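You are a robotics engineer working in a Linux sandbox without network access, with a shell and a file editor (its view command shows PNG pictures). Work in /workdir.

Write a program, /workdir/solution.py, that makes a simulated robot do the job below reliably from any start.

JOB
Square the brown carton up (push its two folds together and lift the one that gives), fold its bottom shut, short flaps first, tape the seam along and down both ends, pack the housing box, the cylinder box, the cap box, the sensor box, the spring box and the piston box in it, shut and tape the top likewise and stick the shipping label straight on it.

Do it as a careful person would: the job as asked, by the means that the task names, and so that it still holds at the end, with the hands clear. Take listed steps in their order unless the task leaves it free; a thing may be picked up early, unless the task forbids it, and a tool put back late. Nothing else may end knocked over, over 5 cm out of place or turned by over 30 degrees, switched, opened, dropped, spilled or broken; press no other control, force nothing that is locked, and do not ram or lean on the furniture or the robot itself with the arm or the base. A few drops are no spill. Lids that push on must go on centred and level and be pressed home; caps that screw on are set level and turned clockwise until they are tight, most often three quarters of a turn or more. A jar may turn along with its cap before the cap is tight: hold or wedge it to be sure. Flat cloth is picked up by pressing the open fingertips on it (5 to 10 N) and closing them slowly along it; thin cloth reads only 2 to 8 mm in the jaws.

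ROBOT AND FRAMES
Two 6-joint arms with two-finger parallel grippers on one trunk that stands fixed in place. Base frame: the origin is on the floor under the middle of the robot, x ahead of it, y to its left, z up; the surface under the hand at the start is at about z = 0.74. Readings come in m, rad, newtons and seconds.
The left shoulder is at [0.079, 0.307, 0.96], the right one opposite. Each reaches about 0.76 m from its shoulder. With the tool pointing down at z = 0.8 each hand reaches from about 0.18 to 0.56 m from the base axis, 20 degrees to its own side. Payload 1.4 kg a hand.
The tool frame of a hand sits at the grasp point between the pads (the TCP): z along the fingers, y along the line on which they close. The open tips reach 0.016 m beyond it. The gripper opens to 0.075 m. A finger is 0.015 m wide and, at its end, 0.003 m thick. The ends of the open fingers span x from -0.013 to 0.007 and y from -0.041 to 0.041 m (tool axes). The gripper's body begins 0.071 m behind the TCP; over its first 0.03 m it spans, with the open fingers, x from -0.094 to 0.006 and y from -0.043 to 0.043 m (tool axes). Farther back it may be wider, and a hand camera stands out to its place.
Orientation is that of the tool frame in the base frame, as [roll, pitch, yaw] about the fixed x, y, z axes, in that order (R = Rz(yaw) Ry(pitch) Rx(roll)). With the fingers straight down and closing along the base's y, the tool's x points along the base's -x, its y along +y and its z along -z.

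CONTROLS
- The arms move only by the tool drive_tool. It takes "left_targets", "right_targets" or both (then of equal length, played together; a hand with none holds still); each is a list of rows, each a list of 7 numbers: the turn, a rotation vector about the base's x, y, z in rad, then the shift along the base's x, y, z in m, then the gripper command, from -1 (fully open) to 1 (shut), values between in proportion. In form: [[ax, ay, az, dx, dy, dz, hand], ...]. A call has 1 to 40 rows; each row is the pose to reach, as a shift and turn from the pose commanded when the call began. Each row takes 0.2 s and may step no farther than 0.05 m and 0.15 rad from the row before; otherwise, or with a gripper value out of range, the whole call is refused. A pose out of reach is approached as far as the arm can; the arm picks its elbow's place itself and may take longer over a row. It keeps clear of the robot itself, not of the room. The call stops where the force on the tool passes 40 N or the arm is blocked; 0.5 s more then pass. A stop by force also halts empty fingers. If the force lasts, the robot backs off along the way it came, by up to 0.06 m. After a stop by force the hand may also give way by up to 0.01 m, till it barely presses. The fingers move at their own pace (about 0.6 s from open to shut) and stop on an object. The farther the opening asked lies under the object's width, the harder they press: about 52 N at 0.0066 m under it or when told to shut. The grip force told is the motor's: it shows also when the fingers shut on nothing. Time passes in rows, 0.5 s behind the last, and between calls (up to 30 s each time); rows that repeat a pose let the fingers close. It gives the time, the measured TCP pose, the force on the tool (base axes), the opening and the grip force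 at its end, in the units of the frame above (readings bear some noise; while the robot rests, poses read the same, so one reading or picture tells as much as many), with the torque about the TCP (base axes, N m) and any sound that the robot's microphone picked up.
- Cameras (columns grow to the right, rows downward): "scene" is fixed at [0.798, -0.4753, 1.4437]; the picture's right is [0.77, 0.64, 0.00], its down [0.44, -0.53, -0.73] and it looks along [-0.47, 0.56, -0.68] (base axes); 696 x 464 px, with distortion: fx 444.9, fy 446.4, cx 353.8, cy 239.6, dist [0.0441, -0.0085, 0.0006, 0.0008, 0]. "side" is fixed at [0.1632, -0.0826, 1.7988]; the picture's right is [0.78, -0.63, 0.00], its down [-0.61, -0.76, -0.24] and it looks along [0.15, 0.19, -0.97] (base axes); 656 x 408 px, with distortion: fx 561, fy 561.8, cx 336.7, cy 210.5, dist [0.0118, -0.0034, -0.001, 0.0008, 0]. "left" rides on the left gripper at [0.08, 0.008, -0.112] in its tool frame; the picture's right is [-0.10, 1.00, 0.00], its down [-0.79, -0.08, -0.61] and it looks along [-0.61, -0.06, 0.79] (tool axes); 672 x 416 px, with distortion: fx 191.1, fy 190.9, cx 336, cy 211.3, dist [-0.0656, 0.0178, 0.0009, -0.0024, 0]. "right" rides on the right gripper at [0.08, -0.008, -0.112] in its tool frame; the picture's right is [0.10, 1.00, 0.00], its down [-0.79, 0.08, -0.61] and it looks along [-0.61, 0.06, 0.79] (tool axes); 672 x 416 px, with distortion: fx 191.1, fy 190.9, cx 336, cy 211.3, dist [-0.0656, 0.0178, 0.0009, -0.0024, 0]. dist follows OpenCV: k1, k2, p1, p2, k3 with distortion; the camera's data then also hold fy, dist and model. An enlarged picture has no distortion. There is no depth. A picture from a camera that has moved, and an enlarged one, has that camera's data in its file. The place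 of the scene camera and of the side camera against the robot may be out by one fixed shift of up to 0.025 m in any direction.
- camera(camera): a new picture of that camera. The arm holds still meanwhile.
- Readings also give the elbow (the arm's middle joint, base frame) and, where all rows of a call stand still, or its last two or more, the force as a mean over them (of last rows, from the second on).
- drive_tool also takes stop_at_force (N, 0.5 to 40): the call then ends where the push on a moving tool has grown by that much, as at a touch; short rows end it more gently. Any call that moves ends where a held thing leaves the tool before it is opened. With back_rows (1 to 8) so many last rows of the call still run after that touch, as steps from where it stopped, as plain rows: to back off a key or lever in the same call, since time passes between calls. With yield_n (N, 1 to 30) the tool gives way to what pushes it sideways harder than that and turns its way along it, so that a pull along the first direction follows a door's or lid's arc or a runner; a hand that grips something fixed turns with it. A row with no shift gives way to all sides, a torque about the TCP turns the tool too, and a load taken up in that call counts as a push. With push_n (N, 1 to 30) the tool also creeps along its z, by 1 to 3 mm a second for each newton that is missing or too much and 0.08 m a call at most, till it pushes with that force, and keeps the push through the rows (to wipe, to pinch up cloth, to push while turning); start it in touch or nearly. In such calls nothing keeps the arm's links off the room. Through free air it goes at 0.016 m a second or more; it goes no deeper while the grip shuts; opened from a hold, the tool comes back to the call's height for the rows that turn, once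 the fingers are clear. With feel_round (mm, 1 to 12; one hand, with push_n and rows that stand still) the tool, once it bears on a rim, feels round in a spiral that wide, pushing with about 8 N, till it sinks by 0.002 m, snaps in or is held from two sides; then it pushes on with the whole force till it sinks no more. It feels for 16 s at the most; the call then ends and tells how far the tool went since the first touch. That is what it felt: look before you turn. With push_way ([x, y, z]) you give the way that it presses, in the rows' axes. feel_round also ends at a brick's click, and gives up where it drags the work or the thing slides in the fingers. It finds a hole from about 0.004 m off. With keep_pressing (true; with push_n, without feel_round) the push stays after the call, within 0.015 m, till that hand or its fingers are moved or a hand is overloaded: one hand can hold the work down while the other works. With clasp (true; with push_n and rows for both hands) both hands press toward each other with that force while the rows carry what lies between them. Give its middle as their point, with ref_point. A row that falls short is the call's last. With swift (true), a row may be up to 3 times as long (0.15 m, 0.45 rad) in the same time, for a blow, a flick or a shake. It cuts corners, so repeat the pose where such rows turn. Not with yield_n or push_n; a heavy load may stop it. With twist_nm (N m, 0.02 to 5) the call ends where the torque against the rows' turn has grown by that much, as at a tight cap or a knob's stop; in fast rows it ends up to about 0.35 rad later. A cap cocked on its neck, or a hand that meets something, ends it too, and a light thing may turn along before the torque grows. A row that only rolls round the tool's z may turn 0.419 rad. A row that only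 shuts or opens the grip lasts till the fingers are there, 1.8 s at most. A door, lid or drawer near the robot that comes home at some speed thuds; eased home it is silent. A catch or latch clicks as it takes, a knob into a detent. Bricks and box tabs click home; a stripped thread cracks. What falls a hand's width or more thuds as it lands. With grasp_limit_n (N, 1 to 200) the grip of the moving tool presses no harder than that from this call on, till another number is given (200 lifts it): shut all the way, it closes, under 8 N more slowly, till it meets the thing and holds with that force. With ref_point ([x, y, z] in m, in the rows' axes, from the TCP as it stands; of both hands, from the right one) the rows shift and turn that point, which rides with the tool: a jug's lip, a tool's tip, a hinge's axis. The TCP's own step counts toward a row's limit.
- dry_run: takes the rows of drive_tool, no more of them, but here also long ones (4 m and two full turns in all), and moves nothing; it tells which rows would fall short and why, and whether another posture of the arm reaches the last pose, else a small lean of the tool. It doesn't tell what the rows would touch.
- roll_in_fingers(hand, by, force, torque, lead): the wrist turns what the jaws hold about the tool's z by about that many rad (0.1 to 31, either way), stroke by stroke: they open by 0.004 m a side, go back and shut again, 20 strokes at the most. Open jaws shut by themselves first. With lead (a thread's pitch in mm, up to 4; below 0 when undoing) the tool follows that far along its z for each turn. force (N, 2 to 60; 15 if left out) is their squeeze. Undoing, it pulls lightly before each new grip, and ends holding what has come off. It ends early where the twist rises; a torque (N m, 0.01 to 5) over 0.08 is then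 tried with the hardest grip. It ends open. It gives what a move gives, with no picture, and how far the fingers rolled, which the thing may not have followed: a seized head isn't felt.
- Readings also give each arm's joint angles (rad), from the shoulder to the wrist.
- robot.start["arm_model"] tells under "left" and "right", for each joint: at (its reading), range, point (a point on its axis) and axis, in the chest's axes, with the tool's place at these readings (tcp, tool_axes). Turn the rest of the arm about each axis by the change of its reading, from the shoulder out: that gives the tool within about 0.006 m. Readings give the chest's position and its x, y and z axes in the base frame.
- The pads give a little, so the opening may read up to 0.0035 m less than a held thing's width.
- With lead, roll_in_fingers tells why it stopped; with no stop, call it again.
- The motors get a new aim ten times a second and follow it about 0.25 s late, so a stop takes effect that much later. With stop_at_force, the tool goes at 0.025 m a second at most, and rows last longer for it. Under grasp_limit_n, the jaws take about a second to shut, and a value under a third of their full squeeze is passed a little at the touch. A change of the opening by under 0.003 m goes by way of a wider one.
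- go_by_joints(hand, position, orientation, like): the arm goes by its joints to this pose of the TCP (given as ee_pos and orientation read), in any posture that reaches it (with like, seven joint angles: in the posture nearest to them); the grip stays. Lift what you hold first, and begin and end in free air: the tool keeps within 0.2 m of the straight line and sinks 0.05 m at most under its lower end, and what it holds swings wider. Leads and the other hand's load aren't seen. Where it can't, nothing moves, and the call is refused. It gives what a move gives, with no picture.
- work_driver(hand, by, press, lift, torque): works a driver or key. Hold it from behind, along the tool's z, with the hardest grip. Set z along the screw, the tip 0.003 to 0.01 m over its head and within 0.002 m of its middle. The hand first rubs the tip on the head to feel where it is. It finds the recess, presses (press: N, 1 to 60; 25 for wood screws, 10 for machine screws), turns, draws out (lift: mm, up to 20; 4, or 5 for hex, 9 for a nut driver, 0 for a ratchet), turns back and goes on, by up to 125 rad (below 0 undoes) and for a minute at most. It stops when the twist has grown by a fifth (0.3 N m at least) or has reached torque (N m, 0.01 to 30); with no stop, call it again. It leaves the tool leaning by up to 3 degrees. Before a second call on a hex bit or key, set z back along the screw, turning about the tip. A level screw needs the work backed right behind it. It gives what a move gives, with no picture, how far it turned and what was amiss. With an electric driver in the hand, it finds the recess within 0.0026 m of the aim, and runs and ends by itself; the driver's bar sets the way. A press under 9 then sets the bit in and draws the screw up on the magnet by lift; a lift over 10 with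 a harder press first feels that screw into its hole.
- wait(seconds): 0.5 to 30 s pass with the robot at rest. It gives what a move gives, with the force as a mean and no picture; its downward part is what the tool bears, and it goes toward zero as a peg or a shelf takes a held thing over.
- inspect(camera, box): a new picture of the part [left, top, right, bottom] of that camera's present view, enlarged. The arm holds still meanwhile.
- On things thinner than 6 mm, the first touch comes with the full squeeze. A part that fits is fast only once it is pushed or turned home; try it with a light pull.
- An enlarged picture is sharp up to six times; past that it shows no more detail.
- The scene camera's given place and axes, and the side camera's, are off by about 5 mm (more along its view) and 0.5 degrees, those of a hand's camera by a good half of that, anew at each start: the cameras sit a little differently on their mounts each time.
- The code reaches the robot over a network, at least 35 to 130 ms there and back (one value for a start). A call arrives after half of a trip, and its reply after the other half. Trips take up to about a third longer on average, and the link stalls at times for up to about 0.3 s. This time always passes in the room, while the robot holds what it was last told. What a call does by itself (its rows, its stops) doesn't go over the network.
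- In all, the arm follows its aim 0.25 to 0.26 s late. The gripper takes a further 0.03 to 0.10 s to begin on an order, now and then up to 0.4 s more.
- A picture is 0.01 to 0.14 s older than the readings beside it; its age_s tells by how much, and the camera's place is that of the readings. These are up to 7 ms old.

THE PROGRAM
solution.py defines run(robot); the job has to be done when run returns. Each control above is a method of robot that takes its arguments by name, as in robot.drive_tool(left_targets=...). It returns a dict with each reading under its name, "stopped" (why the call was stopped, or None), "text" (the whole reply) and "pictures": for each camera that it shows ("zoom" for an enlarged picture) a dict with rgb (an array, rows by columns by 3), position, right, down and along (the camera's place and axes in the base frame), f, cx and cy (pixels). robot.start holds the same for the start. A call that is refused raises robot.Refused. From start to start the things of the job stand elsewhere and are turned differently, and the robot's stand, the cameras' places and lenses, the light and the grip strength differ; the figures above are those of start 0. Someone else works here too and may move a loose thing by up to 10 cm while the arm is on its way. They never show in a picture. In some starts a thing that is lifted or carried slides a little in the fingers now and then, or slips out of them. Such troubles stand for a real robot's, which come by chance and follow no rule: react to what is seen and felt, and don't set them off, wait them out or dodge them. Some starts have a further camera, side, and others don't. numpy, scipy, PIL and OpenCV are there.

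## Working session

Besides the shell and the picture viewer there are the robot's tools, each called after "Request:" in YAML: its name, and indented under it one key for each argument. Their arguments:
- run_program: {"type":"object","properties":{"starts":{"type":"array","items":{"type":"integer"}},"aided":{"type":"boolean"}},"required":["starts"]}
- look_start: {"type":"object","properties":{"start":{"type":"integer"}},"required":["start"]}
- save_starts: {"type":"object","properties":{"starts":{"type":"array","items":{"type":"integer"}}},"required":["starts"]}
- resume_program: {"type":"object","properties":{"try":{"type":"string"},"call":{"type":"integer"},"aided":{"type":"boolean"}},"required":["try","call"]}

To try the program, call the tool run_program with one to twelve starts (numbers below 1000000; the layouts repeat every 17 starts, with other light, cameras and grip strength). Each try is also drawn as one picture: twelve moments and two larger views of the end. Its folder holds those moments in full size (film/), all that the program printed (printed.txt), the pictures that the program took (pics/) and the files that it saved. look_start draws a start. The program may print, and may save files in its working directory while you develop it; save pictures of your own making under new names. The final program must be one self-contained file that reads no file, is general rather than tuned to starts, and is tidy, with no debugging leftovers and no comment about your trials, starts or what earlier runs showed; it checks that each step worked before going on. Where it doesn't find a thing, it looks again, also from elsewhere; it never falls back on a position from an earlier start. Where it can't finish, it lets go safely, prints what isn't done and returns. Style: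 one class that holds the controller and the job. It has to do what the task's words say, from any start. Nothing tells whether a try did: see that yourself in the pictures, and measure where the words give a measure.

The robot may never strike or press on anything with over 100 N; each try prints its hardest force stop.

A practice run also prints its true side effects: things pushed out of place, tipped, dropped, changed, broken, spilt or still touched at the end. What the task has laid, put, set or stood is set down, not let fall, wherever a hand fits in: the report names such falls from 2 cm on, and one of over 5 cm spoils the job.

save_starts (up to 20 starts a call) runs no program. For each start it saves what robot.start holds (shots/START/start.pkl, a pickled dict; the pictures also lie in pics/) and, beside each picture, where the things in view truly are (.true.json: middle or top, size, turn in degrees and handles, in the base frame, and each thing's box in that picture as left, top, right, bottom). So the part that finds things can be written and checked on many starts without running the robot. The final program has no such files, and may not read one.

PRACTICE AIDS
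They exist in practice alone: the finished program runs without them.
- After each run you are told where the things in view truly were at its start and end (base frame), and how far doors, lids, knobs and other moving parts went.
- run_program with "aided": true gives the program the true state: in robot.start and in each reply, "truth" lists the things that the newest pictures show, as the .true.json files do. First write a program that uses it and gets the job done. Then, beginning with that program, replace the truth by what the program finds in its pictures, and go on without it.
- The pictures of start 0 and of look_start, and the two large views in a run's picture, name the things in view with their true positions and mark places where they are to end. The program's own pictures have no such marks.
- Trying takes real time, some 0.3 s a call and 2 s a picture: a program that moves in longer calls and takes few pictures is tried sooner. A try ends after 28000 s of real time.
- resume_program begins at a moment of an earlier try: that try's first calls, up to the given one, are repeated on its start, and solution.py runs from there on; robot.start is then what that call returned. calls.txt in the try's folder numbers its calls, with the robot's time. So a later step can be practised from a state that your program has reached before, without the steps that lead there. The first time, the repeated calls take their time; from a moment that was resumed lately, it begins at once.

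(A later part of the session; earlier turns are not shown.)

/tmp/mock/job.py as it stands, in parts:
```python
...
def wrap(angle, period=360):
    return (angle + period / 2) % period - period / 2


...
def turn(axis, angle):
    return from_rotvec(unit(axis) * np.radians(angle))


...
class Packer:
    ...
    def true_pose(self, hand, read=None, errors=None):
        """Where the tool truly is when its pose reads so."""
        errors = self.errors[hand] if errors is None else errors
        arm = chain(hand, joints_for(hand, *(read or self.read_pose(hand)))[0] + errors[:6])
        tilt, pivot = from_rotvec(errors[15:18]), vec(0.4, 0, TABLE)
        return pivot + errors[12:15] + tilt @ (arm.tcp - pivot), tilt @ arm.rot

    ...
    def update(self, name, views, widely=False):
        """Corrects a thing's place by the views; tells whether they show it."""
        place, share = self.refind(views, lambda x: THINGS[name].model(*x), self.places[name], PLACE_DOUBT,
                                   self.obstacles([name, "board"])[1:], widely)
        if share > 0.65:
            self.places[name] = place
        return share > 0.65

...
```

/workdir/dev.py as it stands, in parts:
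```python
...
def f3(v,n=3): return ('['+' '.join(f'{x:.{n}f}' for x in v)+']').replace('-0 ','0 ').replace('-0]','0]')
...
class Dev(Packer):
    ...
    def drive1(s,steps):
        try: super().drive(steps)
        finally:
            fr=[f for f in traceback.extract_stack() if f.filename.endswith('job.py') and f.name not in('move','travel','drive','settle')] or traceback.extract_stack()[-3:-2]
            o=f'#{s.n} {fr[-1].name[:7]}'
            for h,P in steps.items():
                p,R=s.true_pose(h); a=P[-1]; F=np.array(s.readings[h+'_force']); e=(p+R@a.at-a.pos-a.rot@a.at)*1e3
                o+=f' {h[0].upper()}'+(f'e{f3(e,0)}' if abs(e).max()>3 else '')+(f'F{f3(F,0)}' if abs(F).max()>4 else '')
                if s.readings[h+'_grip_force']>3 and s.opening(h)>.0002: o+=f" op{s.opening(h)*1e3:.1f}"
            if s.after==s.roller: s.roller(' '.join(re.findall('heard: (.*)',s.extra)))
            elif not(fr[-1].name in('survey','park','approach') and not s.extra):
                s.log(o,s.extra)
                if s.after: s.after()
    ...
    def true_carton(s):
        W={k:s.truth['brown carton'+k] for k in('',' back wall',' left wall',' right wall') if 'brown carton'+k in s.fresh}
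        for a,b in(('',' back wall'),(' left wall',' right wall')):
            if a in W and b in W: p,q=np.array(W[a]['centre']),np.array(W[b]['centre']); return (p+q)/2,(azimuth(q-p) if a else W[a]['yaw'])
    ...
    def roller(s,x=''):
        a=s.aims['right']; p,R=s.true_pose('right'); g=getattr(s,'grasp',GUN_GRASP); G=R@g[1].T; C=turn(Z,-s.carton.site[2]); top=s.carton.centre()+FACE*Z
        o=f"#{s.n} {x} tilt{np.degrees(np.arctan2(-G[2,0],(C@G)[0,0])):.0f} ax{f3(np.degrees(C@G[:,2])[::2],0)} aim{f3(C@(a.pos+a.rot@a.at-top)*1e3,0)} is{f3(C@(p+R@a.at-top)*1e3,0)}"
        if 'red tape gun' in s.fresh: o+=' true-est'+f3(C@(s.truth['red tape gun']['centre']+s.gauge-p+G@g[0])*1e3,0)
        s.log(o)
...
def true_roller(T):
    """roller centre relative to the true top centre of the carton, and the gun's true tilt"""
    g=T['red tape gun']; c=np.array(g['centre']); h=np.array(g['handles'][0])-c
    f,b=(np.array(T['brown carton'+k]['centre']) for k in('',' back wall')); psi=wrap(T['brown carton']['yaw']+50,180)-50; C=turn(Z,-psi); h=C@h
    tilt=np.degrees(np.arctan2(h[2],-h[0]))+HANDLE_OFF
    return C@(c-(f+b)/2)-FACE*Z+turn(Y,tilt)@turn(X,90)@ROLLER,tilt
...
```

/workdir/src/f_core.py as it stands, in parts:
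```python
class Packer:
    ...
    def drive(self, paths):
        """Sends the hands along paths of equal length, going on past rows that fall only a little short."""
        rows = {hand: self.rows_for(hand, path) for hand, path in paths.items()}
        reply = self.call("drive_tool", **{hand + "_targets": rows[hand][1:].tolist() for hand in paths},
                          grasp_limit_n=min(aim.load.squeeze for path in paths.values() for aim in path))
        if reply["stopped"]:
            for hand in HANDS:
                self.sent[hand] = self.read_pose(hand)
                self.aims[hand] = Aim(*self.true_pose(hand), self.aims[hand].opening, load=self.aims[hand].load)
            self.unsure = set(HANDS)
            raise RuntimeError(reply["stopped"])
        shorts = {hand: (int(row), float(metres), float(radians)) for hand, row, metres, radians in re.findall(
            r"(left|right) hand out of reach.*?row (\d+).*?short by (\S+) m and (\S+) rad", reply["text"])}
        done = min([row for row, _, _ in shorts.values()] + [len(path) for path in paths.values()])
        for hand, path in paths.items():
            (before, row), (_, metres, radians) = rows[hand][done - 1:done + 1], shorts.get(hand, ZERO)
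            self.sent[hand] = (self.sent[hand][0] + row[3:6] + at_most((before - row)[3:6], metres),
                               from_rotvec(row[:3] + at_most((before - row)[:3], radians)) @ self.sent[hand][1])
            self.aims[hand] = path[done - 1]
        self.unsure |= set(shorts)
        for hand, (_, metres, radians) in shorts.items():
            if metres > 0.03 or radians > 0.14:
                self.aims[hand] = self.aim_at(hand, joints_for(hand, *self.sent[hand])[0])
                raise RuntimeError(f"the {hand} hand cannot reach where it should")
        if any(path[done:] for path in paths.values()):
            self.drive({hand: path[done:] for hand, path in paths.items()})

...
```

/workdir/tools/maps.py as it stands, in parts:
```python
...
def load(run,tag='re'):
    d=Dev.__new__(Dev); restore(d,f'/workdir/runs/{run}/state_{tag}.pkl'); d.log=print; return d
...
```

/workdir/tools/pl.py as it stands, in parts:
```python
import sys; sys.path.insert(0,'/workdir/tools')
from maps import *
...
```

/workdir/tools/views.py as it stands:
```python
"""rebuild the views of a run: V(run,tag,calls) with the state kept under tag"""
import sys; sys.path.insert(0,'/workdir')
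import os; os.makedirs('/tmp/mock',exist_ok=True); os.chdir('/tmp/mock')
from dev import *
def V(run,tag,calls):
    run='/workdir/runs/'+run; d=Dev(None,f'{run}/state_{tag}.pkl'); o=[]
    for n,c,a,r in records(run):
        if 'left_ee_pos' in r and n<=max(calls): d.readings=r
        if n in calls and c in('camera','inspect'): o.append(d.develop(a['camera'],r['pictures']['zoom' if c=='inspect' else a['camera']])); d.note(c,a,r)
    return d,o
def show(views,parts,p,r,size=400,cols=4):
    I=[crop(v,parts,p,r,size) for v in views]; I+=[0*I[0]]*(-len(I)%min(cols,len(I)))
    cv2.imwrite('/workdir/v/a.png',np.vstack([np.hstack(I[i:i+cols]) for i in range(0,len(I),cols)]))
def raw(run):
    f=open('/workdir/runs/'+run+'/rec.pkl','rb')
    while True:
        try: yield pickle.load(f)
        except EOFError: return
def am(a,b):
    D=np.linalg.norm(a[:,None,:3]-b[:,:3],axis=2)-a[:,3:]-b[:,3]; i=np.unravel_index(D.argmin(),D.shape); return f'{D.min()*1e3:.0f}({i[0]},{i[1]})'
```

```bash
cd /tmp/w; cat > /workdir/tools/piv.py <<'E'
"""true grasp of the gun per call: pivot angle and slide; roller true; force in carton frame"""
import sys; sys.path.insert(0,'/workdir/tools')
from views import *
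from maps import load
run=sys.argv[1]; lo,hi=map(int,sys.argv[2:4]); d=load(run,'survey'); T={}
f=open('/workdir/runs/'+run+'/rec.pkl','rb')
while True:
    n,c,a,r=pickle.load(f)
    N={t['name']:t for t in r.get('truth') or []}; T.update(N); g=N.get('red tape gun')
    if n>hi: break
    if n<lo or not g or c!='drive_tool' or g['centre'][2]<.8: continue
    d.readings=r; p,R=d.true_pose('right'); G=R@GUN_GRASP[1].T; h=G.T@(np.array(g['handles'][0])-g['centre']); piv=np.degrees(np.arctan2(-h[1],-h[0]))-10; pz=np.degrees(np.arctan2(h[2],-h[0]))
    q,t=true_roller(T); psi=wrap(T['brown carton']['yaw']+50,180)-50
    print(f"#{n} yaw{piv:.1f} pitch{pz:.1f} c{f3((G.T@(g['centre']+d.gauge-p)+GUN_GRASP[0])*1e3,0)} roller{f3(q*1e3,0)}t{t:.0f} F{f3(turn(Z,-psi)@r['right_force'],0)} g{r['right_grip_force']:.0f}",f3(np.array(r['right_joint angles'])[4:],2),''.join(re.findall('heard: (.*)',r['text'])).replace('rip','r').replace(', ',''))
E
python /workdir/tools/piv.py 094_start126 160 186; python /workdir/tools/piv.py 094_start126 227 232;  python /workdir/tools/piv.py 094_start108 169 181
```

```text
#160 yaw0.4 pitch-1.5 c[-1 -2 -4] roller[505 -236 -142]t8 F[-4 -4 -5] g59 [0.82 2.12 -1.46] 
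#161 yaw-0.3 pitch-2.7 c[1 -2 1] roller[154 -3 32]t80 F[0 -1 -6] g60 [0.54 1.08 -0.47] 
#165 yaw0.2 pitch-3.0 c[0 -4 -1] roller[142 6 -53]t88 F[4 4 -2] g59 [0.12 0.90 -0.36] 
#166 yaw1.8 pitch-3.1 c[0 3 1] roller[129 1 -18]t88 F[4 -1 -7] g59 [0.24 0.93 -0.31] rr
#167 yaw1.4 pitch-2.2 c[-3 1 -1] roller[74 2 11]t80 F[2 -1 5] g59 [0.26 1.21 -0.29] rr
#168 yaw1.8 pitch-2.8 c[-3 2 -1] roller[51 2 11]t76 F[1 -2 5] g59 [0.25 1.38 -0.28] rr
#169 yaw1.8 pitch-2.1 c[-5 2 -1] roller[49 5 12]t76 F[1 -3 4] g59 [0.26 1.41 -0.28] 
#170 yaw1.5 pitch-2.8 c[-5 1 0] roller[48 7 12]t76 F[1 -4 6] g59 [0.26 1.42 -0.28] 
#171 yaw1.7 pitch-3.0 c[-4 2 0] roller[49 8 12]t75 F[1 -3 6] g58 [0.26 1.44 -0.27] 
#172 yaw1.3 pitch-3.3 c[-4 2 0] roller[37 5 12]t73 F[2 0 7] g60 [0.23 1.51 -0.28] 
#173 yaw2.0 pitch-3.5 c[-1 2 0] roller[-66 -1 13]t43 F[2 -1 4] g59 [0.09 2.50 -0.36] rrrrrr
#174 yaw0.6 pitch-1.5 c[-5 -4 -4] roller[-126 8 -17]t41 F[-4 -1 -2] g59 [-0.02 2.62 -0.33] r
#175 yaw1.1 pitch-1.6 c[-5 -4 -3] roller[-126 9 -13]t40 F[-3 0 -6] g59 [-0.02 2.62 -0.35] 
#176 yaw0.9 pitch-0.4 c[-9 -1 -7] roller[-125 9 -13]t39 F[-1 -2 -6] g60 [-0.01 2.63 -0.35] 
#177 yaw1.4 pitch-0.8 c[-9 -1 -6] roller[-124 13 -6]t37 F[-9 -1 -4] g58 [0.00 2.63 -0.37] 
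#178 yaw0.8 pitch-1.0 c[-8 -2 -6] roller[-125 14 -6]t38 F[-7 -2 -5] g59 [-0.01 2.63 -0.38] 
#179 yaw0.6 pitch-0.6 c[-9 -1 -6] roller[-125 14 -9]t38 F[-4 -3 -5] g59 [-0.04 2.63 -0.39] 
#180 yaw0.2 pitch-3.4 c[0 -5 0] roller[-155 5 47]t63 F[2 -1 -5] g59 [0.40 2.35 -0.09] snap
#181 yaw0.2 pitch-3.4 c[0 -5 0] roller[-155 5 47]t63 F[1 -1 -6] g58 [0.40 2.35 -0.09] 
#182 yaw-0.2 pitch-3.4 c[0 -5 0] roller[-156 5 47]t63 F[0 0 -5] g59 [0.40 2.35 -0.09] 
#183 yaw-0.2 pitch-3.4 c[0 -5 0] roller[-156 5 47]t63 F[1 0 -4] g60 [0.40 2.35 -0.09] 
#184 yaw0.1 pitch0.7 c[1 -4 -8] roller[462 -252 13]t2 F[-6 -7 -7] g59 [1.02 2.23 -1.08] 
#185 yaw0.3 pitch0.2 c[-1 -2 -9] roller[498 -248 -153]t10 F[-4 -3 -4] g59 [0.92 2.11 -1.35] 
#227 yaw1.9 pitch0.7 c[5 1 -5] roller[-72 4 12]t43 F[3 -2 3] g59 [0.28 2.58 -0.22] rrrrrr
#228 yaw1.3 pitch2.0 c[0 -4 -9] roller[-124 13 -12]t40 F[-9 3 -3] g59 [0.25 2.71 -0.16] r
#229 yaw1.1 pitch2.2 c[0 -3 -9] roller[-124 15 -10]t39 F[-1 -2 -3] g59 [0.25 2.71 -0.17] 
#230 yaw0.8 pitch4.7 c[-6 0 -15] roller[-125 24 -9]t37 F[-11 3 -2] g60 [0.27 2.72 -0.18] 
#231 yaw1.0 pitch1.9 c[2 0 -9] roller[-56 11 35]t25 F[-1 0 -4] g59 [0.33 2.83 -0.33] snap
#232 yaw0.7 pitch2.0 c[2 -2 -9] roller[-53 10 53]t25 F[0 0 -5] g59 [0.40 2.83 -0.34] 
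#169 yaw1.3 pitch-1.3 c[-1 0 -2] roller[68 -2 12]t79 F[2 0 5] g56 [0.52 1.29 -0.31] rr
#170 yaw1.1 pitch-1.6 c[-1 0 -2] roller[54 -2 12]t76 F[3 0 4] g56 [0.50 1.41 -0.30] 
#171 yaw1.3 pitch-1.8 c[-1 0 -2] roller[47 -1 12]t75 F[2 0 4] g56 [0.50 1.45 -0.29] r
#172 yaw1.3 pitch-1.7 c[-1 1 -2] roller[46 0 12]t75 F[1 -1 3] g56 [0.50 1.46 -0.28] 
#173 yaw1.2 pitch-1.2 c[-1 0 -2] roller[31 -5 12]t72 F[2 0 5] g57 [0.49 1.58 -0.28] r
#174 yaw2.3 pitch-1.9 c[0 2 -3] roller[-69 -12 13]t43 F[3 0 3] g56 [0.43 2.48 -0.21] rr
#175 yaw1.0 pitch-1.0 c[-1 -5 -3] roller[-125 -7 -18]t41 F[2 -2 -6] g56 [0.35 2.62 -0.15] snapr
#176 yaw0.8 pitch-1.5 c[-1 -5 -3] roller[-126 -9 -11]t41 F[-4 1 -6] g56 [0.38 2.62 -0.15] 
#177 yaw-0.6 pitch-1.1 c[-3 -7 -4] roller[-126 -1 -15]t40 F[-7 1 -4] g56 [0.36 2.65 -0.18] r
#178 yaw-0.5 pitch-1.2 c[-3 -7 -4] roller[-126 -1 -15]t40 F[-6 1 -2] g56 [0.36 2.64 -0.18] 
#179 yaw-0.5 pitch-1.2 c[-3 -7 -4] roller[-126 -1 -15]t40 F[-7 1 -4] g56 [0.36 2.64 -0.18] 
#180 yaw-0.5 pitch-1.2 c[-3 -7 -4] roller[-126 -1 -15]t40 F[-7 1 -4] g56 [0.36 2.64 -0.18] 
#181 yaw0.5 pitch-1.8 c[1 -4 -3] roller[-153 1 49]t62 F[2 -1 -6] g56 [0.71 2.31 0.00] rsnap
```

```bash
cd /tmp/w; cat /workdir/tools/views.py; grep -n "def lying_gun" -B3 -A16 /workdir/src/c_vision.py; grep -n "^def fit" -A42 /workdir/src/c_vision.py
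```

```text
"""rebuild the views of a run: V(run,tag,calls) with the state kept under tag"""
import sys; sys.path.insert(0,'/workdir')
import os; os.makedirs('/tmp/mock',exist_ok=True); os.chdir('/tmp/mock')
from dev import *
def V(run,tag,calls):
    run='/workdir/runs/'+run; d=Dev(None,f'{run}/state_{tag}.pkl'); o=[]
    for n,c,a,r in records(run):
        if 'left_ee_pos' in r and n<=max(calls): d.readings=r
        if n in calls and c in('camera','inspect'): o.append(d.develop(a['camera'],r['pictures']['zoom' if c=='inspect' else a['camera']])); d.note(c,a,r)
    return d,o
def show(views,parts,p,r,size=400,cols=4):
    I=[crop(v,parts,p,r,size) for v in views]; I+=[0*I[0]]*(-len(I)%min(cols,len(I)))
    cv2.imwrite('/workdir/v/a.png',np.vstack([np.hstack(I[i:i+cols]) for i in range(0,len(I),cols)]))
def raw(run):
    f=open('/workdir/runs/'+run+'/rec.pkl','rb')
    while True:
        try: yield pickle.load(f)
        except EOFError: return
def am(a,b):
    D=np.linalg.norm(a[:,None,:3]-b[:,:3],axis=2)-a[:,3:]-b[:,3]; i=np.unravel_index(D.argmin(),D.shape); return f'{D.min()*1e3:.0f}({i[0]},{i[1]})'
117-    return [Part(shape, pos, rot, colour) for shape, colour in GUN]
118-
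119-
120:def lying_gun(x, y, yaw):
121-    return gun_parts(vec(x, y, TABLE + GUN_HEIGHT), turn(Z, yaw))
122-
123-
124-# The label's frame: x along its length, away from the end that sticks out of the feeder.
125-LABEL_LENGTH, LABEL_WIDTH, FEEDER_HEIGHT = 0.114, 0.076, 0.075
126-LABEL = block(-LABEL_LENGTH / 2, LABEL_LENGTH / 2, -LABEL_WIDTH / 2, LABEL_WIDTH / 2, -0.0002, 0.0002)
127-FEEDER = block(-0.034, 0.084, -0.06, 0.06, -FEEDER_HEIGHT, -0.001)
128-
129-
130-def label_parts(middle, slope, x, y, yaw):
131-    """A label with its middle at this point of a site's frame."""
132-    return [Part(LABEL, vec(x, y, 0) + turn(Z, yaw) @ middle, turn(Z, yaw) @ turn(Y, slope), "paper")]
133-
134-
135-def feeder_parts(x, y, yaw):
136-    label, = label_parts((TABLE + FEEDER_HEIGHT) * Z, 0, x, y, yaw)
321:def fit(views, model, guess, spread, reaches=(0.02, 0.012, 0.007, 0.004), screens=(), pose_of=None):
322-    """Fits the numbers of a model, and by `pose_of` those of the camera, to the edges in the views.
323-
324-    `spread` gives the guess's standard deviations, or its covariance. Returns the numbers, their
325-    covariance and the share of the outline that was found where the model puts it.
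326-    """
327-    guess, spread = np.array(guess, float), np.array(spread, float)
328-    covariance = np.diag(spread ** 2) if spread.ndim == 1 else spread
329-    whiten = np.linalg.inv(np.linalg.cholesky(covariance))
330-    steps = 0.01 * np.sqrt(np.diag(covariance))
331-
332-    def gaps(x):
333-        parts = model(x)
334-        return np.concatenate([misses(view, parts, edges, pose_of and pose_of(x))
335-                               for view, (edges, _) in zip(views, seen)])
336-
337-    def residuals(x):
338-        return np.r_[gaps(x) / noise, whiten @ (x - guess)]
339-
340-    x = guess
341-    for reach in reaches:
342-        for view in views if pose_of else ():
343-            view["pose"] = pose_of(x)
344-        seen = [sightings(view, model(x), reach, screens) for view in views]
345-        inner = np.concatenate([edges.inner for edges, _ in seen])
346-        blur = np.concatenate([1 / edges.scale for edges, _ in seen])
347-        noise = np.hypot(reach / 3, blur) * np.where(inner, 2, 1)
348-        x = least_squares(residuals, x, steps, 1, np.r_[np.full(len(noise), 0.7), np.full(len(x), np.inf)])
349-    now = residuals(x)
350-    good = np.abs(gaps(x)) < np.hypot(0.002, blur)
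351-    slopes = np.column_stack([residuals(x + step) - now for step in np.diag(steps)]) / steps
352-    slopes = slopes[np.r_[good, np.ones(len(x), bool)]]
353-    return x, np.linalg.inv(slopes.T @ slopes), np.sum(good & ~inner) / (sum(n for _, n in seen) + 4)
354-
355-
356-def cover(view, parts, others, middle):
357-    """The area that looks like card, less all other, that the parts cover in a view where no other card shows."""
358-    grid = np.stack(np.meshgrid(*(np.arange(2, size, 4) for size in view["free"].shape[::-1])), -1).reshape(-1, 2)
359-    (eye, rot), ways = view["pose"], rays(view, grid)
360-    covered = np.isin(first_hits(eye, ways, [*parts, *others])[1], range(len(parts)))
361-    covered &= first_hits(eye, ways, [part for part in others if part.colour == "card"])[1] < 0
362-    area = (4 * np.linalg.norm(middle - eye) / view["focal"][0]) ** 2 * (ways @ rot[:, 2]) ** 3
363-    return (area * (2 * sample(likeness(view, "card"), grid) - 1))[covered & (sample(view["free"], grid) > 0.9)].sum()
```

```bash
cd /workdir; ls; wc -l src/*.py
```

```text
__pycache__
dev.py
job.py
lib.py
pics
runs
shots
solution.py
src
start0
tools
v
   101 src/a_geom.py
   105 src/b_arm.py
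   458 src/c_vision.py
   124 src/d_aims.py
   477 src/e_moves.py
   365 src/f_core.py
   117 src/g_survey.py
   342 src/h_carton.py
    69 src/i_job.py
  2158 total
```

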